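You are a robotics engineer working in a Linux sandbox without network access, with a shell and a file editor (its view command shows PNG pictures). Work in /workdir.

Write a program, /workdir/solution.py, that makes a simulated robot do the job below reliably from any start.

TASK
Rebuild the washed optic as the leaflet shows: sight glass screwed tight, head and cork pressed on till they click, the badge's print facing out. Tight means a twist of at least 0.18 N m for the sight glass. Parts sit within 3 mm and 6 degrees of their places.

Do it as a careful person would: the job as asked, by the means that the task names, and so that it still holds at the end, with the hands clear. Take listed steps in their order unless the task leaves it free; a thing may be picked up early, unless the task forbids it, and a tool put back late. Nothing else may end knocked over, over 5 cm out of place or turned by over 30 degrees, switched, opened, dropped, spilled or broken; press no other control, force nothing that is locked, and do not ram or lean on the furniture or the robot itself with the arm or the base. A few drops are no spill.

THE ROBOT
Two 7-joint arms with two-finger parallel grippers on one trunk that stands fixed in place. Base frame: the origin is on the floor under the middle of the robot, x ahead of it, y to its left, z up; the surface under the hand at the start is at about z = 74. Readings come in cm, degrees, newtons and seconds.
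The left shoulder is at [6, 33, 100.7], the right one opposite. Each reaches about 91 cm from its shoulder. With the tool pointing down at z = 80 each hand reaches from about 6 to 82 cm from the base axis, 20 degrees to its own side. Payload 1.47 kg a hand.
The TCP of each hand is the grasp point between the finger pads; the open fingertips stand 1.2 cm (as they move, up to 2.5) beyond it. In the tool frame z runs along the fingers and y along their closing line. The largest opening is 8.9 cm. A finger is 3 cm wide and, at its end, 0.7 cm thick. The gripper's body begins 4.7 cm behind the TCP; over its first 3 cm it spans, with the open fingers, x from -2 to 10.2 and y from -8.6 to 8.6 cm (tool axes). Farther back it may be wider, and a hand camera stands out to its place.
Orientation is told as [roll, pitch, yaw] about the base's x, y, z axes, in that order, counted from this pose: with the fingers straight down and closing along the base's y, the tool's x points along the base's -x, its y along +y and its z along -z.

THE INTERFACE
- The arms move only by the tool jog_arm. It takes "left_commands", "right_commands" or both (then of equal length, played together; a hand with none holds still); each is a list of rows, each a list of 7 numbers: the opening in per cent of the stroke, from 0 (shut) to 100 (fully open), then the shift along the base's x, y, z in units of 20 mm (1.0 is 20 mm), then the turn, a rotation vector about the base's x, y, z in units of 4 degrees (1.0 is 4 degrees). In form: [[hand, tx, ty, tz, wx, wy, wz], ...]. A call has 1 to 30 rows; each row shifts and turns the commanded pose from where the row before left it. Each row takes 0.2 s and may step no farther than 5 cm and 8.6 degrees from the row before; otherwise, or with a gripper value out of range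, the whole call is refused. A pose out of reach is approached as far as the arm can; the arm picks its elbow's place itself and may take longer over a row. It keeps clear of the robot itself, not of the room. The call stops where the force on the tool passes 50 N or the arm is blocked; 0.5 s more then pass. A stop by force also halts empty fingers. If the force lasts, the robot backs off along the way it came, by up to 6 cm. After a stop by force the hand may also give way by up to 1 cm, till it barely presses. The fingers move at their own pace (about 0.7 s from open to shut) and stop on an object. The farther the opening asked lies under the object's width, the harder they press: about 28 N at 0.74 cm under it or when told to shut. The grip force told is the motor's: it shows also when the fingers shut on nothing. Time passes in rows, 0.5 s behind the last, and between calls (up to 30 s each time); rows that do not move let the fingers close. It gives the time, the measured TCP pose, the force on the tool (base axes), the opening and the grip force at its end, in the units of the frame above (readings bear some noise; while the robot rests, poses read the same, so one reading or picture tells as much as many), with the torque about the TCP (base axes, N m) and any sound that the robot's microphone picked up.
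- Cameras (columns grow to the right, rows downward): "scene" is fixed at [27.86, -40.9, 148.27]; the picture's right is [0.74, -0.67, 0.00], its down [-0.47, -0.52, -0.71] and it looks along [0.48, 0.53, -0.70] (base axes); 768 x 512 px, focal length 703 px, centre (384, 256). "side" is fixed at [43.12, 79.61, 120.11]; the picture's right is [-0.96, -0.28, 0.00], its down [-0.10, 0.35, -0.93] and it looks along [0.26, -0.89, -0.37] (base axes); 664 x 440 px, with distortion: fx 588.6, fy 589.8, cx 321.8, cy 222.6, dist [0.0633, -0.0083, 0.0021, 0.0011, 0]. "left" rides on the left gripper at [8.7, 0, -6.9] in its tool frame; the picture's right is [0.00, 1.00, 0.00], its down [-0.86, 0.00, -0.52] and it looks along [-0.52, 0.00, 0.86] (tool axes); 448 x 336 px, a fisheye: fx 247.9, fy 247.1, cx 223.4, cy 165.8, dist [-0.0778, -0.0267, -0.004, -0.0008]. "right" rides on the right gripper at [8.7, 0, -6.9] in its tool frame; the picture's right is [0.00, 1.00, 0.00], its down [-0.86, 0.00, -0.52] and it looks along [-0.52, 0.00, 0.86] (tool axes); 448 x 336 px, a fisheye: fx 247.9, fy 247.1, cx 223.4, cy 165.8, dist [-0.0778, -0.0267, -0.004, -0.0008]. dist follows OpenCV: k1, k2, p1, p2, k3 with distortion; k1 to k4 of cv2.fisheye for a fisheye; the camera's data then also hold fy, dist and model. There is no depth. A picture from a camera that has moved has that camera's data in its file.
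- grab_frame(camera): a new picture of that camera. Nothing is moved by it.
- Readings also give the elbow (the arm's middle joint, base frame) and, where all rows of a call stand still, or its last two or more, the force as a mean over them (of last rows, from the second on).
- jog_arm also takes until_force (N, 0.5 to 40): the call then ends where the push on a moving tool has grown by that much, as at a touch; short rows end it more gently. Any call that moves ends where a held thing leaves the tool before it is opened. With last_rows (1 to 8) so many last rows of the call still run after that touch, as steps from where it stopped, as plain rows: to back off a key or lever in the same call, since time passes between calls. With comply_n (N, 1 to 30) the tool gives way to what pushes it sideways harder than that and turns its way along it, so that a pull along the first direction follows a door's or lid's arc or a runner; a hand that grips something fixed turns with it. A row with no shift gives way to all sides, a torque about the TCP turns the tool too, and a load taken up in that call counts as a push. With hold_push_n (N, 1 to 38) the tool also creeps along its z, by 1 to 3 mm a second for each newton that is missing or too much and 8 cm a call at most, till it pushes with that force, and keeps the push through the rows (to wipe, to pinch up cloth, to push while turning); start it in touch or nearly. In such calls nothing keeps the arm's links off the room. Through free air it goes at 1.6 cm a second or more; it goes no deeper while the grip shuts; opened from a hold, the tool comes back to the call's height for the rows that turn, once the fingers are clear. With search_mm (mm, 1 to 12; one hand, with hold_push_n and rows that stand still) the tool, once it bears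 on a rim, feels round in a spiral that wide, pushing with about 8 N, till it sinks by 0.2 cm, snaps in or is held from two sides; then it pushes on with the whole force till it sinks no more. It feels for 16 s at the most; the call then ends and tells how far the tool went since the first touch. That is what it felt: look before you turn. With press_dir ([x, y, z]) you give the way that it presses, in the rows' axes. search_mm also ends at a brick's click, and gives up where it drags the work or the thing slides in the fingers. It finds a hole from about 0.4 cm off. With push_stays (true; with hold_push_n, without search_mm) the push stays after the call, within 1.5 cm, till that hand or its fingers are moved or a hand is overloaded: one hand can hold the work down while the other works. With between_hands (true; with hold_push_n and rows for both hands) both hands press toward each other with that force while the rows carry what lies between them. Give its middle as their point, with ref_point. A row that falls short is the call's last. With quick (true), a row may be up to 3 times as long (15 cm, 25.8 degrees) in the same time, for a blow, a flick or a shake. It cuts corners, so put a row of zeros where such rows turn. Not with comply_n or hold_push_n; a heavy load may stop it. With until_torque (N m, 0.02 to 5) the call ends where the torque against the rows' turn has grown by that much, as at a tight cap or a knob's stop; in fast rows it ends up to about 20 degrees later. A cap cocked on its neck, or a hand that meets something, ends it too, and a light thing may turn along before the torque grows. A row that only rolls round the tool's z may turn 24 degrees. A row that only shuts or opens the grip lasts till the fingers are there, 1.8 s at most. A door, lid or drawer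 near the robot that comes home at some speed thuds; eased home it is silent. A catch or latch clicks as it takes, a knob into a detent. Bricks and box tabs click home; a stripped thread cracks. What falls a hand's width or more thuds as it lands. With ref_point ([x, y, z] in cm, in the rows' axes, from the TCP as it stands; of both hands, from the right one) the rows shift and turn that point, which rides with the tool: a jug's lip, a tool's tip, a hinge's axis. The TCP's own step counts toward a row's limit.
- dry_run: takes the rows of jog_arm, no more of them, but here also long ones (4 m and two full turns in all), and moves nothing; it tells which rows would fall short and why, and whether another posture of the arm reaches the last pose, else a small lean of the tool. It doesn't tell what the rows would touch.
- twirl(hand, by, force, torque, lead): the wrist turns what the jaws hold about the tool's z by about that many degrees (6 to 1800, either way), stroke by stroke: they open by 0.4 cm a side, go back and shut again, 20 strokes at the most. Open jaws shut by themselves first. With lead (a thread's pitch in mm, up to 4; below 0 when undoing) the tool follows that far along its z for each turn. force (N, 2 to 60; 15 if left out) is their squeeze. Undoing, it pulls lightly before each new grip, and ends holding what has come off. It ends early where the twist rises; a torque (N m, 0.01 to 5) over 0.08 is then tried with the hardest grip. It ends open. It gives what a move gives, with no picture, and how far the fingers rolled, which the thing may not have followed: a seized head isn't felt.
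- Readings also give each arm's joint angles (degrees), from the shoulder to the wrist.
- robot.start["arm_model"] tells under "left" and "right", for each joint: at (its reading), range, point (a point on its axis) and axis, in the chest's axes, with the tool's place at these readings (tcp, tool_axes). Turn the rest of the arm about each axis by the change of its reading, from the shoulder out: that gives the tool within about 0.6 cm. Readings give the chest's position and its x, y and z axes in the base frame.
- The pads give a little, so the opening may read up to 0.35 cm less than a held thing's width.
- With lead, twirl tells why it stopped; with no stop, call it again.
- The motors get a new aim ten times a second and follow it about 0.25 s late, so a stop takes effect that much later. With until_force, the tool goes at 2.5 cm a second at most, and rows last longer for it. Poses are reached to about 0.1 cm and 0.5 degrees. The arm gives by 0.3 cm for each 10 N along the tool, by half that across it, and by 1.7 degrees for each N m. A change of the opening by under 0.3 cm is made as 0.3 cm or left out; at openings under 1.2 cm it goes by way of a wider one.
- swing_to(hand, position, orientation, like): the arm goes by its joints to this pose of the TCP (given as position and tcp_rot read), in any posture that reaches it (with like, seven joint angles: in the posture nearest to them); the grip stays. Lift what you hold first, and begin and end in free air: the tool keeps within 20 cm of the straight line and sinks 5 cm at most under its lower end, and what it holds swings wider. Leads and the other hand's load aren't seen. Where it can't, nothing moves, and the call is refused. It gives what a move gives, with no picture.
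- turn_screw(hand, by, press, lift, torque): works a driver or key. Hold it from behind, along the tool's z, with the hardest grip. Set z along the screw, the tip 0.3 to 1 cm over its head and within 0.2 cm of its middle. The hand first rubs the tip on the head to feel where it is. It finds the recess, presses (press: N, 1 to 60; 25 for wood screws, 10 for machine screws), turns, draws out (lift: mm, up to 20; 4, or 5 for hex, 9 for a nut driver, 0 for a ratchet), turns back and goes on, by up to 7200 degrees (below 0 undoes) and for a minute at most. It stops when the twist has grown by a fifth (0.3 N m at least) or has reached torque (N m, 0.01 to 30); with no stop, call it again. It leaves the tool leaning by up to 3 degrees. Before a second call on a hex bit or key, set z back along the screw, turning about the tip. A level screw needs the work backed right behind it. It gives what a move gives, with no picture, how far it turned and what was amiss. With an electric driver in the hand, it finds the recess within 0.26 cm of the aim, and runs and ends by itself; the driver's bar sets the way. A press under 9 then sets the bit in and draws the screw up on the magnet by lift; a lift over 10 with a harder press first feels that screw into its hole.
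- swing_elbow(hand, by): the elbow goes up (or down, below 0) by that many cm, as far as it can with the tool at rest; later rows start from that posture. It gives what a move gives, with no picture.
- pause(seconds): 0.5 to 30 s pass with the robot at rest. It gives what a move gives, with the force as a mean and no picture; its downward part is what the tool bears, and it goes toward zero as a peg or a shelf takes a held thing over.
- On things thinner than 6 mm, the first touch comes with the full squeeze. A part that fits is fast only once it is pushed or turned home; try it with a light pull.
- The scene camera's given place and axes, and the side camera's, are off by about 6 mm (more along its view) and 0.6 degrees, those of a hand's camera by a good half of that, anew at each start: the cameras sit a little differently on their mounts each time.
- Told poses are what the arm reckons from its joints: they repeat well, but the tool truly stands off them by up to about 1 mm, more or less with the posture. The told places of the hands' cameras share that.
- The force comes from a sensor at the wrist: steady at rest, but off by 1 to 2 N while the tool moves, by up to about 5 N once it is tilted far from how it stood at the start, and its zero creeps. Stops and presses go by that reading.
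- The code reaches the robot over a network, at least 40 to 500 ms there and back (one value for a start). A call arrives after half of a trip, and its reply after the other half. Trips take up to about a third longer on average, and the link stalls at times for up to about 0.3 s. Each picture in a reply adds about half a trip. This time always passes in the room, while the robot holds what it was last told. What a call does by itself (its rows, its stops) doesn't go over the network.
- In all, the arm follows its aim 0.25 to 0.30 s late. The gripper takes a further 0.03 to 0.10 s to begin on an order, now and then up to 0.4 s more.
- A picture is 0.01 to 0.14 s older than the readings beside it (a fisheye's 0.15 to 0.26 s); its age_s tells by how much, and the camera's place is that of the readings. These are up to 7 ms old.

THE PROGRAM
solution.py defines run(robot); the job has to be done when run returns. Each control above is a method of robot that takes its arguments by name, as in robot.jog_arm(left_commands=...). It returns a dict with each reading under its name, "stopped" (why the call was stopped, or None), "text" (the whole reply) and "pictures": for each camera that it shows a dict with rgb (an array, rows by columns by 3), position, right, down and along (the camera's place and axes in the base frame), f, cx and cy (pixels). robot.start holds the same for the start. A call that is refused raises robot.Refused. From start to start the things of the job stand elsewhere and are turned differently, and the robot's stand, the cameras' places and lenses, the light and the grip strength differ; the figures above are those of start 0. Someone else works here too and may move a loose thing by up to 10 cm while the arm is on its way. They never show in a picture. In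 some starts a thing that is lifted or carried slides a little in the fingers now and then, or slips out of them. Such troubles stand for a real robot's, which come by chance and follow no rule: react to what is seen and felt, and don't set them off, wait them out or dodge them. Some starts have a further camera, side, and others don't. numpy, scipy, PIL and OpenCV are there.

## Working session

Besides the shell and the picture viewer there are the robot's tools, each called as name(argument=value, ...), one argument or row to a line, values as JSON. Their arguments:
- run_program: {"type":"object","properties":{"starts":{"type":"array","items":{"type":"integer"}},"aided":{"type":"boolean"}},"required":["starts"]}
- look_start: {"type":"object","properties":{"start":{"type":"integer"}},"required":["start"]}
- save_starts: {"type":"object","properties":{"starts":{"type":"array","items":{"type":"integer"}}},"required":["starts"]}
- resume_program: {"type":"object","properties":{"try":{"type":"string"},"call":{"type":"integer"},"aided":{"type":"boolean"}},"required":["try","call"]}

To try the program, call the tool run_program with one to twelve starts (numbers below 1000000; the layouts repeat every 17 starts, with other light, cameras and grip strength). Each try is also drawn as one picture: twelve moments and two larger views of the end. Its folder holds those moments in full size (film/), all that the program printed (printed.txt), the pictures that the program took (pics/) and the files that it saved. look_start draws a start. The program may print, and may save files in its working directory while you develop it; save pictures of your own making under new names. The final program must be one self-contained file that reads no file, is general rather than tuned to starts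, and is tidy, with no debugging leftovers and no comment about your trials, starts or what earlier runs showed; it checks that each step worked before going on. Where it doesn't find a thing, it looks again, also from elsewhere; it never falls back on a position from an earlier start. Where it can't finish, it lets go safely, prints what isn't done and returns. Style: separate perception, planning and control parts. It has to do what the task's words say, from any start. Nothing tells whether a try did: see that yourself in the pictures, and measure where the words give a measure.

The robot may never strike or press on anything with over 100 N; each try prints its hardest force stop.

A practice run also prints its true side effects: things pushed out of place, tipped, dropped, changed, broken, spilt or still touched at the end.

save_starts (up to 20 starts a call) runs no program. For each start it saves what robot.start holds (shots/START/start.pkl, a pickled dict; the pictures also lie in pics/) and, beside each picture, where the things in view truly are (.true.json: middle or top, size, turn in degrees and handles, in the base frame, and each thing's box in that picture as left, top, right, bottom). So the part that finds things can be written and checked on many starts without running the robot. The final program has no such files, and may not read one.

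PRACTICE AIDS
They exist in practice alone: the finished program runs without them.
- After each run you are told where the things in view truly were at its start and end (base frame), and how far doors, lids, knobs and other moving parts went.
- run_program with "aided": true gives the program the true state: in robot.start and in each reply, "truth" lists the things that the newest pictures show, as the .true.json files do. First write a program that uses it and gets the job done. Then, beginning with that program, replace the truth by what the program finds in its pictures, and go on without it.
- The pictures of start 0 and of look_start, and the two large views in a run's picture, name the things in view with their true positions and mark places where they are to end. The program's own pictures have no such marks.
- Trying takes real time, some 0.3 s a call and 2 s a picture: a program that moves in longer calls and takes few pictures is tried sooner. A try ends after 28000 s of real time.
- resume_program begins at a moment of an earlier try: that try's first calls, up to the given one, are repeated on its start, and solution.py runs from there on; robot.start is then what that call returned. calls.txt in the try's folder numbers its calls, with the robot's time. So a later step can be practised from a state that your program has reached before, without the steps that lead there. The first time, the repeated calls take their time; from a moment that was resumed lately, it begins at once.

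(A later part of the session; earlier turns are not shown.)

```bash
cd /workdir && ls && cat src/f_job.py
```

```text
__pycache__
dev.py
e1.py
ed.py
ex.py
ex_full.py
exlib.py
f0.txt
f1.txt
fal.py
final_v1.py
final_v2.py
fit1.py
geo.py
join.py
lg.sh
mk.sh
o.png
p1.py
p2.py
p3.py
p4.py
pics
runs
shots
show.py
solution.py
spy.py
src
src_bak3
src_bak4
src_bak5
src_bak6
src_bak7
start0
t1.py
t10.py
t11.py
t12.py
t13.py
t14.py
t15.py
t16.py
t17.py
t18.py
t19.py
t2.py
t3.py
t4.py
t5.py
t6.py
t7.py
t8.py
t80.py
t9.py
tail.py
tclose.py
tfind.py
tools.py
v
x_drop.py
x_fall.py
x_hor.py
x_pat.py
x_press.py
x_ring.py
x_ring2.py
xp.sh


# --------------------------------------------------------------------------
# The job
# --------------------------------------------------------------------------

ATTEMPTS = 10
SURVEY_TURNS = (0.0, 45.0)
HOVER = 7.0           # above a grasp, where the part is measured
TIGHT = 0.28          # N m: above the 0.18 asked for
THREAD_PITCH = 1.5    # mm
HARDEST_PUSH = 38.0
SLIDE = 0.25          # pressing this far past a part's seat, the fingers are sliding along it


class Job:
    """The builder arm fits every part; the other arm helps to look and to bring what is out of its reach."""

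    def __init__(self, robot):
        self.arms = [Arm(robot, side) for side in ("left", "right")]
        self.builder = self.arms[0]
        self.at_work = None
        self.scene = Scene()
        self.last_views, self.missed = [], []
        self.held = self.hold = None

    # Getting about

    def call(self, arm):
        """Bring this arm to the bar, after parking the other."""
        if arm is not self.at_work:
            self.park()
            arm.move(arm.reach.ready())
            self.at_work = arm
        return arm

    def park(self):
        if self.at_work:
            self.leave_bar()
            self.at_work.move(self.at_work.reach.parking())
            self.at_work = None

    def leave_bar(self):
        arm = self.at_work
        if self.scene.tray and arm.position[2] < arm.reach.ready().position[2] - 3.0:
            self.travel(arm.reach.ready())
        arm.move(arm.reach.ready())

    def travel(self, goal):
        """Take the hand at work over all things to the goal, and make sure that its load is still there."""
        below = self.hold.position[2] if self.held else TIP
        self.at_work.travel(goal, self.scene.top(but=self.held) + below + 2.0)
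        self.check_hold()

    def check_hold(self):
        if self.held and not self.at_work.holds(self.held):
            raise Mishap(f"the {self.held.name} is not in the fingers")

    def look_about(self, point, turns):
        arm, views = self.at_work, []
        for turn in turns:
            self.travel(viewpoint(arm.reach, point, turn, arm.opening, self.scene.obstacles()))
            views.append(arm.look())
        return views

    def survey(self, turn):
        """Pictures of the whole bar from both hands, the builder's last."""
        views = []
        for arm in sorted(self.arms, key=lambda arm: arm is self.builder):
            self.call(arm)
            self.leave_bar()
            arm.opening = STROKE
            for pose in arm.reach.lookouts(turn):
                arm.approach(pose)
                views.append(arm.look())
        return views

    # Learning the scene

    def prepare(self):
        scene = self.scene
        for arm in reversed(self.arms):
            arm.swing(arm.reach.parking(), like=ELBOW_UP)
        far = []
        for turn in SURVEY_TURNS:
            far += self.survey(turn)
            scene.stand = scene.stand or scene.find_fixture(far, STAND, BAR_MIDDLE, 0.5)
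            scene.tray = scene.stand and scene.find_fixture(far, FULL_TRAY, scene.stand.position, 0.38)
            if scene.tray:
                break
        else:
            raise Trouble("the stand or the tray is not to be seen")
        for arm in self.arms:
            arm.reach.mind_lamps(scene.stand)
        self.builder = max(self.arms, key=lambda arm: min(
            arm.reach.spare(Pose(body.position + 12.0 * UP)) for body in (scene.stand, scene.tray)))
        self.call(self.builder)
        of_stand = self.measure_stand(far)
        of_tray = self.look_about(scene.tray.to_base([2.5, -2.5, 14.0]), (0.0, 90.0, 180.0))
        if not scene.read_tray(of_tray):
            raise Trouble("the tray does not look as it should")
        scene.find_standing(far + of_stand + of_tray, (GLASS, HEAD, CORK))
        scene.map_clutter(far + of_stand + of_tray)
        scene.first, scene.first_views = dict(scene.loose), far

    def measure_stand(self, far):
        """Measure the stand and the cameras' mounts by pictures from all round and a touch on its rim."""
        scene, arm = self.scene, self.builder
        for _ in range(3):
            close = self.look_about(scene.stand.position + 15.0 * UP, (0.0, 90.0, 180.0, 270.0))
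            views = close + [view for view in far if view.lens is arm.lens]
            scene.centre_stand(close)
            scene.calibrate(views, (2.0, 2.0, 5.0))
            if min(likeness([view], scene.stand) for view in close) > 0.6:
                break
        else:
            raise Trouble("the stand does not look as it should")
        arm.opening = 3.6
        rim = scene.seen_level(close[0]) + RIM
        self.travel(arm.reach.upright(at_height(scene.stand.position, rim + TIP + 2.0)))
        if not arm.feel(-4.0 * UP):
            raise Trouble("the stand's rim is not felt")
        scene.set_level(arm.position[2] - TIP - RIM, close[0])
        arm.shift(3.0 * UP)
        arm.opening = STROKE
        scene.calibrate([view for view in far if view.lens is not arm.lens], (0.0, 0.0, 0.0))
        return close

    def arm_for(self, place):
        """The builder if it reaches this place with the fingers down, else the arm that reaches best."""
        if self.builder.reach.allows(Pose(place), spare=1.0):
            return self.builder
        return max(self.arms, key=lambda arm: arm.reach.spare(Pose(place)))

    def trace(self, part, views, guesses):
        """Look closely for a part at these places, and where the bar has changed near the first of them."""
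        scene, found = self.scene, []
        places = [place for place in scene.changed_places(views, part) if level_distance(place, guesses[0]) < 20.0][:3]
        for guess in guesses:
            if all(level_distance(guess, place) > 2.0 for place in places):
                places.append(guess)
        for place in places:
            point = at_height(place, scene.level + 13.0)
            self.call(self.arm_for(point)).opening = STROKE
            with suppress(OutOfReach):
                found += scene.spot_dropped(self.look_about(point, (90.0, 0.0)), part, place)
        if found:
            scene.loose[part] = scene.ranked(part, found)[0][1]

    def seek(self, part):
        """Look all over the bar and round the stand for a part whose place is not known."""
        scene = self.scene
        wanted = [other for other in (GLASS, HEAD, CORK) if other not in scene.fitted and other is not part]
        for turn in SURVEY_TURNS:
            far = self.survey(turn)
            close = self.look_about(at_height(scene.stand.position, scene.top() + TIP + 2.0), (270.0, 90.0))
            scene.find_standing(far + close + self.last_views, wanted + [part])
            if scene.vain[part] and not turn:
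                standing = [scene.loose[part].middle] if part in scene.loose and not part.nest else []
                self.trace(part, far, scene.vain[part][:1] + standing)
            if part in scene.loose:
                return
        raise Trouble(f"the {part.name} is not to be seen")

    # Taking and putting down

    def fetch(self, part):
        """End with the part upright in the builder's hand; if it is held unfitly, put it down and take it anew."""
        scene = self.scene
        if part not in scene.loose:
            self.seek(part)
        if part is RING:
            return self.take_ring()
        for _ in range(5):
            body = scene.loose[part]
            nested = part.nest and not body.lies
            self.take(self.builder if nested else self.arm_for(body.position + (part.hold + 5.0) * UP), part)
            if self.at_work is self.builder and not scene.loose[part].lies and (part.nest or not self.hold.lean):
                return
            self.put_down()
        raise Mishap(f"the {part.name} cannot be held fitly")

    def note(self, part, body, within):
        """Note where a part was seen; to be measured well, it had to be about where it was."""
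        scene = self.scene
        last = scene.loose.pop(part)
        scene.vain[part].append(last.middle)
        if body is None:
            raise Mishap(f"the {part.name} is not where it was")
        scene.loose[part] = body
        if level_distance(body.middle, last.middle) > within:
            raise Mishap(f"the {part.name} has been moved")
        scene.vain[part].clear()

    def measure(self, part):
        """Look at a part from two sides, or from three if it has fallen over."""
        scene, last = self.scene, self.scene.loose[part]
        if last.lies:
            views = self.look_about(at_height(last.middle, scene.level + 13.0), (180.0, 90.0, 0.0))
            return self.note(part, best_of(scene.spot_fallen(views, part, last.middle), 0.0), within=2.0)
        height = min(last.position[2] + part.hold + HOVER, self.at_work.reach.under_lamps)
        views = self.last_views = self.look_about(at_height(last.position, height), (90.0, 0.0))
        self.note(part, scene.spot(views, part, last, 2.0) or scene.spot(views[-1:], part, last, 12.0), within=1.0)

    def close_on(self, part, grasp):
        """Go down to this grasp and shut the fingers; tell whether they hold the part."""
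        arm, lies = self.at_work, self.scene.loose[part].lies
        opening = arm.opening
        self.travel(arm.reach.within_reach(grasp.raised(5.0), spare=0.7))
        arm.move(grasp.raised(4.0), step=0.25, tolerance=0.12)
        if arm.feel(grasp.raised(0.6 * lies).position - arm.position, step=0.5, force=4.0):
            return False
        if lies and arm.feel(grasp.position - arm.position, step=0.1):
            arm.shift(0.1 * UP)
        arm.grip(part.squeeze)
        if arm.holds(part):
            return True
        arm.grip(opening)
        return False

    def take(self, arm, part):
        """Measure a part from close by, grip it and lift it. A fallen one is carried upright if the grasp allows."""
        scene = self.scene
        self.call(arm).opening = part.gap
        if not scene.at_seat(part):
            self.measure(part)
        body = scene.loose[part]
        arm.opening = part.width + 1.0 if body.lies else part.gap
        grasp = choose_grasp(arm.reach, part, body, arm.opening, scene.obstacles(but=part), self.missed)
        if not self.close_on(part, grasp):
            self.missed.append(grasp)
            raise Mishap(f"the fingers have missed the {part.name}")
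        grasp = grasp.at(arm.position)
        self.held, self.hold = part, hold_of(grasp, body)
        if arm.feel(1.0 * UP, step=0.3, force=10.0) and arm.holds(part):
            raise Mishap(f"the {part.name} does not come up")
        arm.rise(4.0)
        self.check_hold()
        righted = body.lies and (arm is self.builder or not part.nest) and righted_hold(part, grasp, body)
        if righted:
            self.hold, scene.loose[part] = righted, Body(part.shape, scene.under(body.middle))

    def take_ring(self):
        """Measure how the ring lies, and take it by its outside with the very ends of the fingers."""
        scene, arm = self.scene, self.call(self.builder)
        arm.opening = STROKE
        last = scene.loose[RING].position
        views = self.look_about(at_height(last, scene.level + 14.0), (0.0, 90.0, 180.0))
        ring = scene.spot_ring(views, 3.0) or scene.spot_ring(views, 10.0)
        self.note(RING, ring, within=4.0)
        grasp = clearest(ring_grasps(arm.reach, ring), RING.gap, scene.obstacles(but=RING))
        back = -grasp.matrix[:, 2]
        arm.opening = RING.gap
        above = arm.reach.within_reach(grasp.at(grasp.position + 4.0 * back), spare=0.7)
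        self.travel(above)
        arm.move(grasp.at(grasp.position + 1.0 * back), step=0.5, tolerance=0.12)
        if arm.feel(grasp.position - arm.position):
            arm.shift(0.12 * back)
        self.held, self.hold = RING, Pose(RING.hold * UP)
        for _ in range(3):
            arm.grip(RING.squeeze + 1.0)
            arm.opening = RING.squeeze
            arm.shift(0.3 * back, step=0.1)
            if arm.width < POST_RADIUS + 1.0:
                break
            arm.grip(RING.gap)  # the fingers have caught the post under it
        self.check_hold()
        arm.shift(1.0 * back, step=0.15)
        arm.move(above, step=1.0)
        self.check_hold()

    def put_down(self):
        """Set the held part on a free place that the builder reaches. Tipped a little, it rights itself."""
        scene, arm, part = self.scene, self.at_work, self.held
        body = scene.loose[part]
        place = free_place((arm.reach, self.builder.reach), scene.obstacles(but=part), scene.level)
        place = place + (body.position[2] - scene.under(body.middle)[2] if body.lies else 0.0) * UP
        turn = 90.0 if body.lies else 180.0 if self.hold.lean > 45.0 else 0.0
        yaw = arm.reach.upright(place).yaw + arm.reach.sign * turn
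        self.travel(carrying(tipped(self.hold, 70.0), place + 2.0 * UP, yaw))
        arm.feel(-3.0 * UP)
        scene.loose[part] = Body(body.shape, place, turned((yaw - self.hold.yaw) * UP) @ body.matrix)
        self.let_go()

    def let_go(self):
        if self.held:
            self.at_work.grip(self.held.gap)
            self.held = None
        self.at_work.rise(4.0)

    # Fitting

    def over_seat(self, above):
        """Carry the held part to where its foot is this far above the mouth of its seat; give that pose."""
        reach, seat = self.builder.reach, self.scene.seat(self.held)
        foot = at_height(seat.position, self.scene.level + self.held.mouth + above)
        yaw = seat.yaw if self.held is BADGE else reach.upright(foot).yaw
        pose = carrying(self.hold, foot, reach.unwound(foot, yaw + 180.0 * (self.hold.lean > 45.0)))
        self.travel(pose.raised(0.5))
        self.builder.shift(pose.position - self.builder.position, step=0.12)
        return pose

    def sunk(self):
        """How far the held part's foot is below the mouth of its seat."""
        return self.scene.level + self.held.mouth + self.hold.position[2] - self.builder.position[2]

    def thread_in(self, play, depth, taps, funnel=0.0):
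        """Lower the held part by this depth into an opening with so much play; tap about until it goes in."""
        arm, pose = self.builder, self.over_seat(1.2)
        aim, foot = Aim(pose.yaw, play, funnel), pose.position - self.hold.position[2] * UP
        for _ in range(taps):
            offset = aim.best()
            arm.shift(at_height(pose.position + offset - arm.position, -0.4), step=0.1)
            arm.feel((self.sunk() - depth - 0.4) * UP, step=0.12, force=2.0)
            self.check_hold()
            if self.sunk() > 0.55 * depth:
                return True
            aim.blocked(offset, arm.pose.to_base(pose.to_tool(foot)) - foot)
            self.hold = self.hold.raised(max(0.0, -self.sunk()))  # it may have slid down in the fingers
            arm.shift((0.8 + self.sunk()) * UP)
        return False

    def work_in(self, depth):
        """Let the held part bear on the mouth of its seat, and feel round until it has sunk by this depth."""
        for _ in range(3):
            self.over_seat(0.8)
            self.builder.feel(-2.4 * UP)
            if self.sunk() < depth:
                self.builder.search(0.4)
            self.check_hold()
            if self.sunk() > depth:
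                return True
        return False

    def start_thread(self):
        """Stand the glass on its thread. A second grip at right angles centres it, and is too wide if it is cocked."""
        arm, yaw = self.builder, self.over_seat(1.2).yaw
        middle = at_height(self.scene.stand.position, self.scene.level + GLASS.mouth + GLASS.hold)
        for turn in (90.0, 0.0, 90.0, 0.0):
            arm.feel(-2.0 * UP)
            self.check_hold()
            arm.grip(GLASS.gap)
            arm.move(Pose(middle, yaw + arm.reach.sign * turn), tolerance=0.12)
            if arm.grip(GLASS.squeeze) < GLASS.width + 0.12:
                return True
            arm.shift(1.2 * UP, step=0.3)
            arm.shift(middle + 1.2 * UP - arm.position, step=0.1)
        return False

    def touch_top(self, part, opening):
        """Feel down onto a part on the stand with the fingers this far apart; give how proud it stands."""
        arm, top = self.builder, self.scene.seat(part).corners()[:, 2].max()
        arm.move(arm.reach.upright(at_height(self.scene.stand.position, top + TIP + 1.8)), tolerance=0.12)
        arm.grip(opening)
        arm.feel(-2.6 * UP)
        return arm.position[2] - fingertip(opening) - top

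    def press_home(self, part, straddle):
        """Press a held part till it clicks; if it slides in the fingers or pops off, press with their ends on top."""
        arm = self.builder
        arm.press(HARDEST_PUSH, part.mouth - part.seat[2] - self.sunk() + SLIDE)
        self.let_go()
        for _ in range(4):
            if not arm.latched:
                arm.press(HARDEST_PUSH, self.touch_top(part, straddle) + SLIDE)
                arm.grip(part.gap)
            home = self.touch_top(HEAD, 0.0) < 0.15
            arm.shift(2.0 * UP)
            if home and arm.latched:
                return
            arm.latched = False
        raise Trouble(f"the {part.name} does not click home")

    def fit_ring(self):
        """The fingers come to rest on the cup's rim; the ring springs round and drops into the recess."""
        self.over_seat(1.0)
        self.builder.feel(-2.0 * UP)
        self.builder.grip(RING.gap - 0.4)
        self.held = None
        self.builder.shift(4.0 * UP)

    def flatten_ring(self):
        """Measure how the ring lies in the cup, and pat down a side that has caught on the rim."""
        arm, above = self.builder, self.scene.stand.position + (RIM + TIP + 3.5) * UP
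        for _ in range(4):
            arm.opening = STROKE
            ring = self.scene.ring_in_cup(self.look_about(above, (0.0,)))
            if ring.lean < 5.0:
                return
            arm.opening = 3.0
            roll = arm.reach.roll(above, bearing(ring.axis) + 90.0) % 180.0
            arm.move(Pose(above - 2.0 * UP, arm.reach.yaw(above, max(roll, ROLLS[0]))))
            arm.feel(-2.0 * UP, force=6.0)
            arm.shift(3.0 * UP)
        raise Trouble("the sealing ring does not lie flat")

    def fit_spindle(self):
        if not self.thread_in(play=(0.1, 0.1), depth=3.2, taps=30, funnel=0.8):
            raise Trouble("the spindle does not go into its hole")
        self.let_go()

    def fit_spring(self):
        if not self.thread_in(play=(0.1, 0.1), depth=3.9, taps=30):
            raise Trouble("the spring does not go over the spindle")
        self.let_go()

    def fit_glass(self):
        arm = self.builder
        if not (self.start_thread() and any(arm.twirl(1400.0, TIGHT, THREAD_PITCH) for _ in range(3))):
            arm.grip(GLASS.squeeze)
            if arm.feel(2.0 * UP, force=10.0):
                self.let_go()
                raise Trouble("the sight glass does not get tight")
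            self.put_down()
            raise Mishap("the sight glass has not taken the thread")
        self.let_go()
        if self.touch_top(GLASS, 2.9) > 0.25:
            raise Trouble("the sight glass does not screw home")
        arm.shift(2.0 * UP)

    def fit_head(self):
        self.over_seat(1.2)
        self.builder.feel(-2.2 * UP)
        self.check_hold()
        self.press_home(HEAD, straddle=0.0)

    def fit_cork(self):
        if not (self.thread_in(play=(0.04, 0.04), depth=0.85, taps=10, funnel=1.1) or self.work_in(0.9)):
            raise Trouble("the cork does not go over the stem")
        self.press_home(CORK, straddle=1.55)

    def fit_badge(self):
        if not (self.thread_in(play=(0.045, 0.09), depth=1.2, taps=3) or self.work_in(0.7)):
            raise Trouble("the badge does not go into its slot")
        self.builder.feel(-0.8 * UP, force=5.0)
        self.let_go()

    def seen_seated(self, part):
        """Look at the part's seat, from other sides too if need be."""
        scene, arm = self.scene, self.call(self.builder)
        seat = scene.seat(part)
        height = max(scene.top(), seat.corners()[:, 2].max()) + TIP + 2.0
        arm.opening = STROKE
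        for turn in (0.0, 35.0, 70.0):
            views = self.look_about(at_height(scene.stand.position, height), (turn,))
            if likeness(views, seat, scene.fixtures(), "grey") > part.seated_like:
                return True
        return False

    def after_mishap(self, part):
        """Open the hand. A part that has slipped out is sought in its seat, and then all over the bar."""
        scene, arm = self.scene, self.at_work
        if not self.held:
            return arm.rise(4.0)
        below = scene.under(arm.position)
        self.let_go()
        if level_distance(below, scene.loose[part].position) > 3.0:
            scene.loose[part] = Body(part.shape, below)
        if level_distance(below, scene.seat(part).position) < 3.0 and self.seen_seated(part):
            scene.loose[part] = scene.seat(part)
        else:
            self.trace(part, self.survey(0.0), [scene.loose[part].middle])

    def fit(self, part, step):
        """One step of the leaflet, begun again if the part is moved or slips."""
        scene = self.scene
        for _ in range(ATTEMPTS):
            try:
                self.fetch(part)
                self.builder.latched = False
                step()
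                done = self.seen_seated(part)
                scene.loose[part] = Body(part.shape, at_height(scene.seat(part).position, scene.level))
            except Mishap as mishap:
                print(f"Once more: {mishap}.")
                self.after_mishap(part)
                done = part.nest and scene.at_seat(part)  # the parts from the tray only have to lie there
            if done:
                del scene.loose[part]
                return scene.fitted.append(part)
        raise Trouble(f"the {part.name} could not be fitted")

    def build(self):
        self.prepare()
        self.fit(RING, self.fit_ring)
        self.flatten_ring()
        self.fit(SPINDLE, self.fit_spindle)
        self.fit(SPRING, self.fit_spring)
        self.fit(GLASS, self.fit_glass)
        self.fit(HEAD, self.fit_head)
        self.fit(CORK, self.fit_cork)
        self.fit(BADGE, self.fit_badge)

    def withdraw(self):
        """Set down what is still in the hand, and get clear."""
        try:
            if self.held:
                self.at_work.rise(4.0)
                self.put_down()
        except Mishap:
            self.let_go()
        self.park()


def run(robot):
    job = Job(robot)
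    try:
        job.build()
        print("The optic is rebuilt.")
    except (Trouble, robot.Refused) as trouble:
        missing = ", ".join(part.name for part in PARTS if part not in job.scene.fitted)
        print(f"Stopped: {trouble}. Not fitted: {missing}.")
    try:
        job.withdraw()
    except (Trouble, robot.Refused) as trouble:
        print(f"The hand is not clear: {trouble}.")
```

```bash
cd /workdir && cat src/e_control.py
```

```text
# --------------------------------------------------------------------------
# Control
# --------------------------------------------------------------------------

class Arm:
    """One arm with its gripper. Every move starts from the measured pose."""

    def __init__(self, robot, side):
        self.robot, self.side = robot, side
        self.reach = Reach(robot.start, side)
        self.lens = None
        self.opening = STROKE
        self.latched = False  # whether a push fit was heard to click, and not to pop off since
        self.read(robot.start)

    def read(self, reply):
        value = lambda name: np.array(reply[f"{self.side}_{name}"], float)
        matrix = Rotation.from_euler("xyz", value("tcp_rot"), degrees=True).as_matrix()
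        tilt = tilt_of(matrix[:, 2])
        position = value("position")
        yaw = self.reach.unwound(position, bearing((turned(-tilt) @ matrix)[:, 0]))
        self.pose = Pose(position, yaw, tilt)
        self.force, self.joints = value("force"), value("joint angles")
        self.width, self.grip_force = float(value("width")), float(value("grasp_force"))
        self.stopped = reply["stopped"]
        heard = " ".join(line for line in reply["text"].splitlines() if line.startswith("heard"))
        for sound in re.findall(r"\b(snap|click|pop)", heard):
            self.latched = sound != "pop"
        return reply

    @property
    def position(self):
        return self.pose.position

    def holds(self, part):
        return abs(self.width - part.width) < 0.35 and self.grip_force > 1.0

    def look(self):
        picture = self.robot.grab_frame(camera=self.side)["pictures"][self.side]
        self.lens = self.lens or Lens(picture)
        return View(picture, self.lens, self.pose, self.width)

    def jog(self, steps, **options):
        """Run steps of (shift, turn) in one call."""
        hand = 100.0 * min(self.opening, STROKE) / STROKE
        rows = [[hand, *map(float, np.divide(shift, 2.0)), *map(float, np.divide(turn, 4.0))]
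                for shift, turn in steps]
        return self.read(self.robot.jog_arm(**{f"{self.side}_commands": rows}, **options))

    def shift(self, vector, step=1.0, **options):
        """Go straight by this vector, in rows of at most this length."""
        count = int(np.clip(np.ceil(np.linalg.norm(vector) / step), 1, 30))
        return self.jog([(np.divide(vector, count), np.zeros(3))] * count, **options)

    def feel(self, vector, step=0.15, force=2.5):
        """Go by this vector until the tool meets something; tell whether it did."""
        calls = int(np.ceil(np.linalg.norm(vector) / step / 30))
        for _ in range(calls):
            self.shift(np.divide(vector, calls), step, until_force=force)
            if self.stopped:
                return True
        return False

    def approach(self, goal, step=3.0, tolerance=0.25):
        """Go straight towards this pose through free air; tell whether the arm got there."""
        for _ in range(4):
            steps = straight_steps(self.pose, goal, step)
            for first in range(0, len(steps), 30):
                self.jog(steps[first:first + 30])
                if self.stopped and "left the tool" in self.stopped:
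                    raise Mishap("a part has left the fingers")
                if self.stopped:
                    raise Trouble(f"the {self.side} arm was stopped: {self.stopped}")
            miss, angle = np.linalg.norm(self.position - goal.position), self.pose.angle_to(goal)
            if miss < tolerance and angle < 1.0:
                break
            if miss > 1.0 and self.joints[3] < STRAIGHT_ELBOW:
                self.swing(self.pose, like=[*self.joints[:3], STRAIGHT_ELBOW + 30.0, *self.joints[4:]])
        return miss < 0.8 and angle < 4.0

    def move(self, goal, step=3.0, tolerance=0.25):
        if not self.approach(goal, step, tolerance):
            raise Trouble(f"the {self.side} arm falls short of {np.round(goal.position, 1)}")

    def rise(self, by):
        """Go straight up by this much, or as far as there is room."""
        heights = [z for z in np.arange(by, 0.5, -0.5) if self.reach.allows(self.pose.raised(z), spare=0.4)]
        if heights:
            self.shift(heights[0] * UP)

    def press(self, hardest, farthest):
        """Push down, no harder and no farther than this, until a fit clicks, and ease off again.

        The arm gives aslant under the load, so the push is steered to keep the side force at zero.
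        """
        tilt, free, lowest = self.pose.tilt, self.force, self.position[2] - farthest
        slant = -0.18 * heading(self.reach.outward(self.position))

        def push(by):
            side = at_height(self.force - free, 0.0)
            slant[:] += 0.02 * np.sign(by) * side
            self.jog([((by * (slant - UP) + 0.025 * side) / 4, (tilt - self.pose.tilt) / 4)] * 4)
            return self.force[2] - free[2]

        for _ in range(20):
            load = push(0.4)
            if self.latched or self.stopped or load > hardest or self.position[2] < lowest:
                break
        for _ in range(8):
            if load > 2.0:
                load = push(-min(0.6, 0.06 * load))

    def search(self, width):
        """Feel round in a spiral this wide until the held thing sinks into an opening."""
        self.jog([(np.zeros(3), np.zeros(3))] * 3, hold_push_n=5.0, search_mm=10.0 * width)

    def grip(self, opening):
        self.opening = opening
        self.jog([(np.zeros(3), np.zeros(3))])
        return self.width

    def twirl(self, degrees, torque, lead):
        """Screw in what is between the jaws; tell whether it came up to the torque."""
        self.read(self.robot.twirl(hand=self.side, by=degrees, force=20.0, torque=torque, lead=lead))
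        self.opening = self.width
        return "torque asked for" in (self.stopped or "")

    def swing(self, goal, like):
        """Go to this pose by the joints, in the posture nearest to these angles."""
        angles = Rotation.from_matrix(goal.matrix @ Pose(UP).matrix).as_euler("xyz", degrees=True)
        self.read(self.robot.swing_to(hand=self.side, position=goal.position.tolist(),
                                      orientation=angles.tolist(), like=list(map(float, like))))

    def travel(self, goal, height):
        """Go up to this height, across, and down to the goal."""
        for pose in self.reach.route(self.pose, goal, height):
            self.move(pose, tolerance=0.6)
        self.move(goal)
```

```bash
cd /workdir && cat mk.sh xp.sh x_press.py; ls runs | tail -14; ls runs/072_start85; sed -n 440,560p runs/072_start85/calls.txt | cut -c1-220; cat runs/072_start85/printed.txt
```

```text
#!/bin/bash
# mk.sh dev [extra line] | final
cd /workdir
python join.py > solution.py
if [ "$1" != final ]; then cat spy.py tail.py >> solution.py; echo "$2" >> solution.py; fi
python -m py_compile solution.py && wc -l solution.py
./mk.sh final >/dev/null; cat spy.py >> solution.py; echo "TRIALS=$1" >> solution.py; cat x_press.py >> solution.py

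def run(robot):
    robot = Spy(robot)
    arm = Arm(robot, "right")
    C = np.array([56.5, -12.0, 0])
    def at(z, dy=0.0):
        arm.move(Pose(C + [0, dy, z]), tolerance=0.12)
    for straddle, dy in TRIALS:
        arm.grip(3.6); at(93.9, dy); arm.grip(straddle)
        arm.feel(-2.6 * UP); z0 = arm.position.copy()
        log = []
        j = arm.jog
        def jog(*a, **k):
            r = j(*a, **k); log.append((arm.force[2], arm.position[2], arm.width, arm.grip_force)); return r
        arm.jog = jog; arm.latched = False
        arm.press(38, 0.4); arm.jog = j
        m = max(log)
        print(straddle, dy, z0[1:], arm.latched, [tuple(map(float, l)) for l in log[3:log.index(m)+1]])
        arm.grip(3.6)
        if arm.latched:
            return
            at(90.0); arm.grip(1.0)
            for _ in range(8):
                arm.shift(0.4 * UP, step=0.1)
                if not arm.latched or arm.position[2] > 90.6: break
            print('  pull', not arm.latched, arm.position[2], arm.force[2])
            if arm.latched: return
            arm.press(4, 1.0); arm.grip(3.6)
071_start82
071_start84
072_start85
072_start86
072_start87
072_start88
072_start89
072_start90
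072_start91
072_start92
072_start93
072_start94
072_start95
072_start96
calls.txt
film
film.png
pics
printed.txt
solution.py
440 836.4 s jog_arm
441 837.9 s jog_arm
442 838.0 s grab_frame
443 839.1 s jog_arm
444 840.8 s jog_arm
445 843.1 s jog_arm
446 844.4 s jog_arm
447 845.9 s jog_arm
448 847.4 s jog_arm
449 849.1 s jog_arm
450 851.2 s jog_arm
451 852.9 s jog_arm
452 854.6 s jog_arm
453 858.8 s jog_arm
454 860.5 s jog_arm
455 862.1 s jog_arm
456 863.6 s jog_arm
457 865.2 s jog_arm
458 866.6 s jog_arm
459 868.1 s jog_arm
460 869.6 s jog_arm
461 871.1 s jog_arm
462 872.6 s jog_arm
463 874.1 s jog_arm
464 875.5 s jog_arm
465 877.0 s jog_arm
466 878.5 s jog_arm
467 879.6 s jog_arm
468 881.1 s jog_arm
469 882.0 s jog_arm
470 883.1 s jog_arm
471 886.8 s jog_arm
472 888.3 s jog_arm
473 889.7 s jog_arm
474 891.2 s jog_arm
475 892.7 s jog_arm
476 894.7 s jog_arm
477 897.0 s jog_arm
478 899.2 s jog_arm
479 900.7 s jog_arm
480 902.1 s jog_arm
481 903.6 s jog_arm
482 905.3 s jog_arm
483 906.7 s jog_arm
484 908.8 s jog_arm
485 909.9 s jog_arm
486 910.9 s jog_arm
487 912.2 s jog_arm
488 916.0 s jog_arm
489 917.1 s jog_arm
490 918.0 s jog_arm
491 919.1 s jog_arm
492 922.5 s jog_arm
493 924.0 s jog_arm
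494 925.6 s jog_arm
495 927.1 s jog_arm
496 928.5 s jog_arm
497 930.0 s jog_arm
498 931.5 s jog_arm
499 933.0 s jog_arm
500 934.6 s jog_arm
501 936.1 s jog_arm
502 937.6 s jog_arm
503 939.1 s jog_arm
504 940.6 s jog_arm
505 942.1 s jog_arm
506 943.4 s jog_arm
507 944.3 s jog_arm
508 945.6 s jog_arm
509 949.2 s jog_arm
510 950.3 s jog_arm
511 951.1 s jog_arm
512 952.6 s jog_arm
513 956.3 s jog_arm
514 957.8 s jog_arm
515 959.3 s jog_arm
516 960.8 s jog_arm
517 962.3 s jog_arm
518 963.8 s jog_arm
519 965.2 s jog_arm
520 966.7 s jog_arm
521 968.2 s jog_arm
522 969.7 s jog_arm
523 971.2 s jog_arm
524 972.6 s jog_arm
525 974.1 s jog_arm
526 975.6 s jog_arm
527 977.1 s jog_arm
528 978.2 s jog_arm
529 979.1 s jog_arm
530 980.4 s jog_arm
531 984.1 s jog_arm
532 985.2 s jog_arm
533 986.0 s jog_arm
534 987.1 s jog_arm
535 990.8 s jog_arm
536 992.2 s jog_arm
537 993.7 s jog_arm
538 995.2 s jog_arm
539 996.8 s jog_arm
540 998.3 s jog_arm
541 999.8 s jog_arm
542 1001.3 s jog_arm
543 1002.8 s jog_arm
544 1005.1 s jog_arm
545 1006.6 s jog_arm
546 1008.1 s jog_arm
547 1009.5 s jog_arm
548 1011.0 s jog_arm
549 1012.5 s jog_arm
550 1014.0 s jog_arm
551 1015.1 s jog_arm
552 1016.1 s jog_arm
553 1017.4 s jog_arm
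554 1021.1 s jog_arm
555 1022.3 s jog_arm
556 1024.8 s jog_arm
557 1026.1 s jog_arm
558 1027.0 s jog_arm
559 1030.0 s jog_arm
Once more: a part has left the fingers.
Once more: the fingers have missed the cork.
Once more: the fingers have missed the cork.
Stopped: the cork does not click home. Not fitted: cork, badge.
```

```bash
cd /workdir && cat spy.py tail.py; cat src/a_head.py; grep -n "fingertip" -A8 src/b_*.py src/d_plan.py | head -60
```

```text
import pickle as _pk, builtins as _bi, traceback as _tb
class Spy:
    """dev only: logs every call"""
    def __init__(s,r):
        s._r=r;s.start=r.start;s.Refused=r.Refused;s.f=open('calls.log','w');s.k=0;s.t=0
    def note(s,*a): s.f.write('# '+' '.join(map(str,a))+'\n');s.f.flush()
    def __getattr__(s,name):
        def call(**k):
            s.k+=1
            d=getattr(s._r,name)(**k);side=k.get('hand') or ('right' if 'right_commands' in k else 'left')
            a={x:y for x,y in k.items() if not x.endswith('commands')}
            rows=k.get(side+'_commands')
            if rows: a=f"{len(rows)}r g{rows[-1][0]*.089:.2f} d{np.round(np.sum(rows,0)[1:4]*2,2).tolist()} t{np.round(np.sum(rows,0)[4:]*4,1).tolist()} {a or ''}"
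            ex=[l[:110] for l in d['text'].split('\n') if not l.startswith(('left','right','chest','time','truth'))]
            ex=[l[:22] if 'changed by as much' in l else l for l in ex]
            o=''
            if side+'_position' in d: s.t=d['time_s'];o=f"{d[side+'_position']} {d[side+'_tcp_rot']} F{d[side+'_force']} w{d[side+'_width']} g{d[side+'_grasp_force']}"
            s.f.write(f"{s.k} {s.t:.0f}s {side[0]} {name[:4]} {a} -> {o} {ex if ex and name!='grab_frame' else ''}\n".replace(', ',','));s.f.flush()
            return d
        return call

# ---- dev only
import pickle,traceback,builtins,time
np.set_printoptions(precision=2,suppress=True)
NM={RING:'sealing ring',SPINDLE:'valve spindle',SPRING:'coil spring',GLASS:'sight glass',HEAD:'optic head',CORK:'cork sleeve',BADGE:'measure badge'}
HH={RING:.25,SPINDLE:3.8,SPRING:1.5,GLASS:2.1,HEAD:2.2,CORK:1.2,BADGE:1.7}
class D: n=0;T={};last={};tag='survey';rob=None;job=None;log=open('log.txt','w');stop=None;flags=[]
def note(*a):
    D.rob.note(*a);D.log.write(f'{D.rob.t:.0f} '+' '.join(map(str,a))+'\n');D.log.flush()
def print(*a): note('PRINT',*a);D.flags.append(' '.join(map(str,a)))
def _up(d):
    t=d.get('truth') or []
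    if isinstance(t,dict):t=t['things']
    D.last={x['name']:x for x in t};D.T.update(D.last)
def _snap(self,tag):
    d=self.robot.grab_frame(camera=self.side);_up(d);p=d['pictures'][self.side];self.lens=self.lens or Lens(p)
    pickle.dump(dict(pic=p,p=self.position,R=self.pose.matrix,w=self.width,truth=d.get('truth'),tag=tag,cam=self.side,mount=self.lens.mount),open(f'l{D.n:03d}_{tag}.pkl','wb'));D.n+=1
    return p
def _look(self):
    import sys
    f=sys._getframe(1);names=[]
    while f and len(names)<3:names.append(f.f_code.co_name);f=f.f_back
    nm=[n for n in names if n not in('look_about','w')][0]
    return View(_snap(self,D.tag+'_'+nm),self.lens,self.pose,self.width)
Arm.look=_look
def err(part,body):
    t=D.T.get(NM[part])
    if t and body: return (body.to_base([0,0,HH[part]])-t['centre'],'tilt',t['tilt'],round(body.lean,1))
    return (body and body.position,)
def wrap(cls,name,after=None,before=None):
    f=getattr(cls,name)
    def w(*a,**k):
        if before:before(*a,**k)
        r=f(*a,**k)
        if after:after(r,*a,**k)
        return r
    setattr(cls,name,w)
def inhand(j,part,tag):
    if not D.T:return
    arm=j.at_work;_snap(arm,D.tag+'_'+tag);t=D.last.get(NM[part])
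    if not t:note('  inhand',tag,'not seen');return
    o=arm.pose.to_tool(t['centre'])-j.hold.to_tool(HH[part]*UP);big=np.abs(o).max()>.3 and part is not RING
    note('  inhand',tag,o,'tilt',t['tilt'],'w',arm.width,'g',arm.grip_force,'SLID' if big else '')
    if big:D.flags.append(f'SLID {part.name} {o}')
def _fit(j,p,s):
    if D.stop is p: raise Trouble('dev stop')
    D.tag=p.name.split()[-1];note('STEP',p.name)
wrap(Job,'fit',before=_fit)
wrap(Scene,'spot',lambda r,s,v,p,l,reach:note('  spot',reach,*err(p,r),r and round(likeness(v,r,s.fixtures(),s.ground(r.position)),2)))
wrap(Scene,'spot_ring',lambda r,s,v,reach:note('  ring',reach,*err(RING,r),r and round(likeness(v,r,s.fixtures(),s.ground(r.position)),2)))
wrap(Scene,'spot_fallen',lambda r,s,v,p,pl:note('  fallen',pl[:2],[(round(a,2),round(bearing(b.axis)),round(b.lean)) for a,b in r],*err(p,best_of(r,0))))
wrap(Scene,'changed_places',lambda r,s,v,p:note('  changed',*[x[:2].round() for x in r[:5]],'true',D.T.get(NM[p],{}).get('centre')))
wrap(Scene,'ring_in_cup',lambda r,s,v:(note('  incup',*err(RING,r)),r.lean>5 and D.flags.append(f'ring lean {r.lean:.0f}')))
def _prep(r,j):
    s=j.scene;t=D.T.get('coil spring');C=np.array(t['centre'])-[2.2,12,3.7] if t else 0
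    note('stand',s.stand.position,'err',s.stand.position-C,round(s.stand.yaw,2),'tray',round(s.tray.yaw,2),j.builder.side,'mount',j.builder.lens.mount)
wrap(Job,'prepare',_prep)
wrap(Job,'take',lambda r,j,a,p:(note('  took',a.side,'yaw',round(j.hold.yaw),'lean',round(np.linalg.norm(j.hold.tilt)),j.hold.position),inhand(j,p,'lift')))
wrap(Job,'over_seat',lambda r,j,ab:inhand(j,j.held,'over'))
wrap(Aim,'blocked',lambda r,a,o,l:(note('  blocked',o[:2],l),D.flags.append('tap'+D.tag)))
wrap(Scene,'read_tray',lambda r,s,v:note('  nests',*[err(p,s.loose[p])[0] for p in (SPINDLE,SPRING,BADGE)]))
wrap(Job,'start_thread',lambda r,j:(note('  thread',r,j.builder.width,round(j.builder.pose.yaw)),inhand(j,GLASS,'cross')))
wrap(Arm,'press',lambda r,a,h,f:(note('  press',a.latched,a.position[2]),D.flags.append(f'{D.tag} {a.latched} {a.position[2]:.2f}')))
wrap(Arm,'search',lambda r,a,h:(note('  search',a.position[2]),D.flags.append('search')))
wrap(Job,'touch_top',lambda r,j,p,o:note('  top',p.name[-5:],round(r,2)))
wrap(Arm,'twirl',lambda r,a,*x:note('  twirl',r,a.position[2],a.stopped))
def _seen(r,j,p):
    t=D.last.get(NM[p]);note('  seated',r,D.like,t and (np.array(t['centre'])-j.scene.seat(p).to_base([0,0,HH[p]]),t['tilt']))
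wrap(Job,'seen_seated',_seen)
_lk=likeness
def likeness(*a,**k):
    r=_lk(*a,**k);D.like=round(r,2);return r
_run=run
def run(robot):
    D.rob=Spy(robot);_up(robot.start)
    try:_run(D.rob)
    except Exception as e: note(traceback.format_exc());D.flags.append(repr(e))
    builtins.print(f'{D.rob.t:.0f}s taps',{f[3:]:D.flags.count(f) for f in D.flags if f[:3]=='tap'},[f for f in D.flags if f[:3]!='tap'])
"""Rebuild the spirit optic on its stand as the leaflet shows.

The file has five parts: the shapes of the things, perception (pictures to
places), planning (places to poses), control (poses to moves) and the job,
which takes the leaflet's steps in their order and checks each of them.
Lengths are in cm, angles in degrees and forces in newtons, in the base frame.
"""
import re
from contextlib import suppress
from copy import copy
from dataclasses import dataclass, field, replace
from itertools import combinations, product

import cv2
import numpy as np
from scipy import ndimage
from scipy.spatial import cKDTree
from scipy.spatial.transform import Rotation

UP = np.array([0.0, 0.0, 1.0])


class Trouble(Exception):
    """The job cannot be carried on."""


class OutOfReach(Trouble):
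    """No lean of the hand gets it to a place."""


class Mishap(Trouble):
    """A step went amiss and may be begun again."""


def heading(degrees):
    """The level unit vector that points this way."""
    return np.array([np.cos(np.radians(degrees)), np.sin(np.radians(degrees)), 0.0])


def bearing(vector):
    return np.degrees(np.arctan2(vector[1], vector[0]))


def turned(rotation_vector):
    return Rotation.from_rotvec(rotation_vector, degrees=True).as_matrix()


def toppled(way, lean):
    """The attitude of a thing that has tipped over its own x, by this lean and this way."""
    return turned(way * UP) @ turned([0.0, lean, 0.0])


def at_height(point, z):
    return np.array([point[0], point[1], z])


def level_distance(a, b):
    return float(np.hypot(a[0] - b[0], a[1] - b[1]))


def tilt_of(axis):
    """The level rotation vector that takes the vertical to this upward axis."""
    across = np.cross(UP, axis)
    size = np.linalg.norm(across)
    return across / max(size, 1e-9) * np.degrees(np.arctan2(size, axis[2]))

src/b_shapes.py:65:    depth: float        # how far past its axis the fingertips go
src/b_shapes.py-66-    holds: tuple        # how far from its foot the fingers can take it; to set it upright, no less than the first
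src/b_shapes.py-67-    like: float         # the least likeness in close pictures
src/b_shapes.py-68-    turns: tuple = (0.0, 180.0)                     # that leave it looking much the same
src/b_shapes.py-69-    spread: tuple = (0.5, 0.5, 0.0, 0.0, 0.0, 10.0)  # of its shifts and turns from a rest
src/b_shapes.py-70-
src/b_shapes.py-71-    def body(self, under, way, rest):
src/b_shapes.py-72-        """As it lies with its middle above this point and its top pointing this way."""
src/b_shapes.py-73-        lean, height = rest
--
src/b_shapes.py:133:def fingertip(width):
src/b_shapes.py:134:    """How far the fingertips stand beyond the TCP at this opening."""
src/b_shapes.py-135-    return float(np.interp(width, (0.0, 2.0, 4.0, 6.0, 7.5, STROKE), (2.46, 2.52, 2.42, 2.12, 1.75, 1.23)))
src/b_shapes.py-136-
src/b_shapes.py-137-
src/b_shapes.py-138-def gripper(width):
src/b_shapes.py-139-    """The fingers, their links and the gripper's body, in the tool frame."""
src/b_shapes.py:140:    tip, half = fingertip(width), width / 2
src/b_shapes.py-141-    fingers = ((1.5, 0.0, 0.7, 0.0, 2.3), (1.6, 0.1, 1.6, 2.3, 4.2), (1.8, 0.1, 3.7, 4.2, 7.2))
src/b_shapes.py-142-    return (*(Box((-wide, wide), (sign * (half + inner), sign * (half + outer)),
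src/b_shapes.py-143-                  (tip - back, tip - front), "finger", "finger")
src/b_shapes.py-144-              for wide, inner, outer, front, back in fingers for sign in (-1, 1)),
src/b_shapes.py-145-            Box((-2.0, 2.0), (-max(6.0, half + 4.2), max(6.0, half + 4.2)), (-7.7, -4.7), "finger", "finger"),
src/b_shapes.py-146-            Box((-4.0, 4.0), (-6.0, 6.0), (-22.0, -7.7), "finger", "finger"))
--
src/d_plan.py:6:TIP = 2.44  # how far the fingertips stand beyond the TCP, unless the hand is wide open
src/d_plan.py-7-ROLLS = range(15, 331, 15)  # of the wrist, from its stop
src/d_plan.py-8-ELBOW_UP = (-20.0, -20.0, -15.0, 120.0, -10.0, 85.0, -150.0)  # from this posture the whole bar is in reach
src/d_plan.py-9-STRAIGHT_ELBOW = 23.0  # bent back past this angle, the elbow locks
src/d_plan.py-10-
src/d_plan.py-11-
src/d_plan.py-12-@dataclass(frozen=True)
src/d_plan.py-13-class Pose:
src/d_plan.py-14-    """A pose of the TCP: fingers down, turned by yaw, then leant by a level rotation vector."""
```

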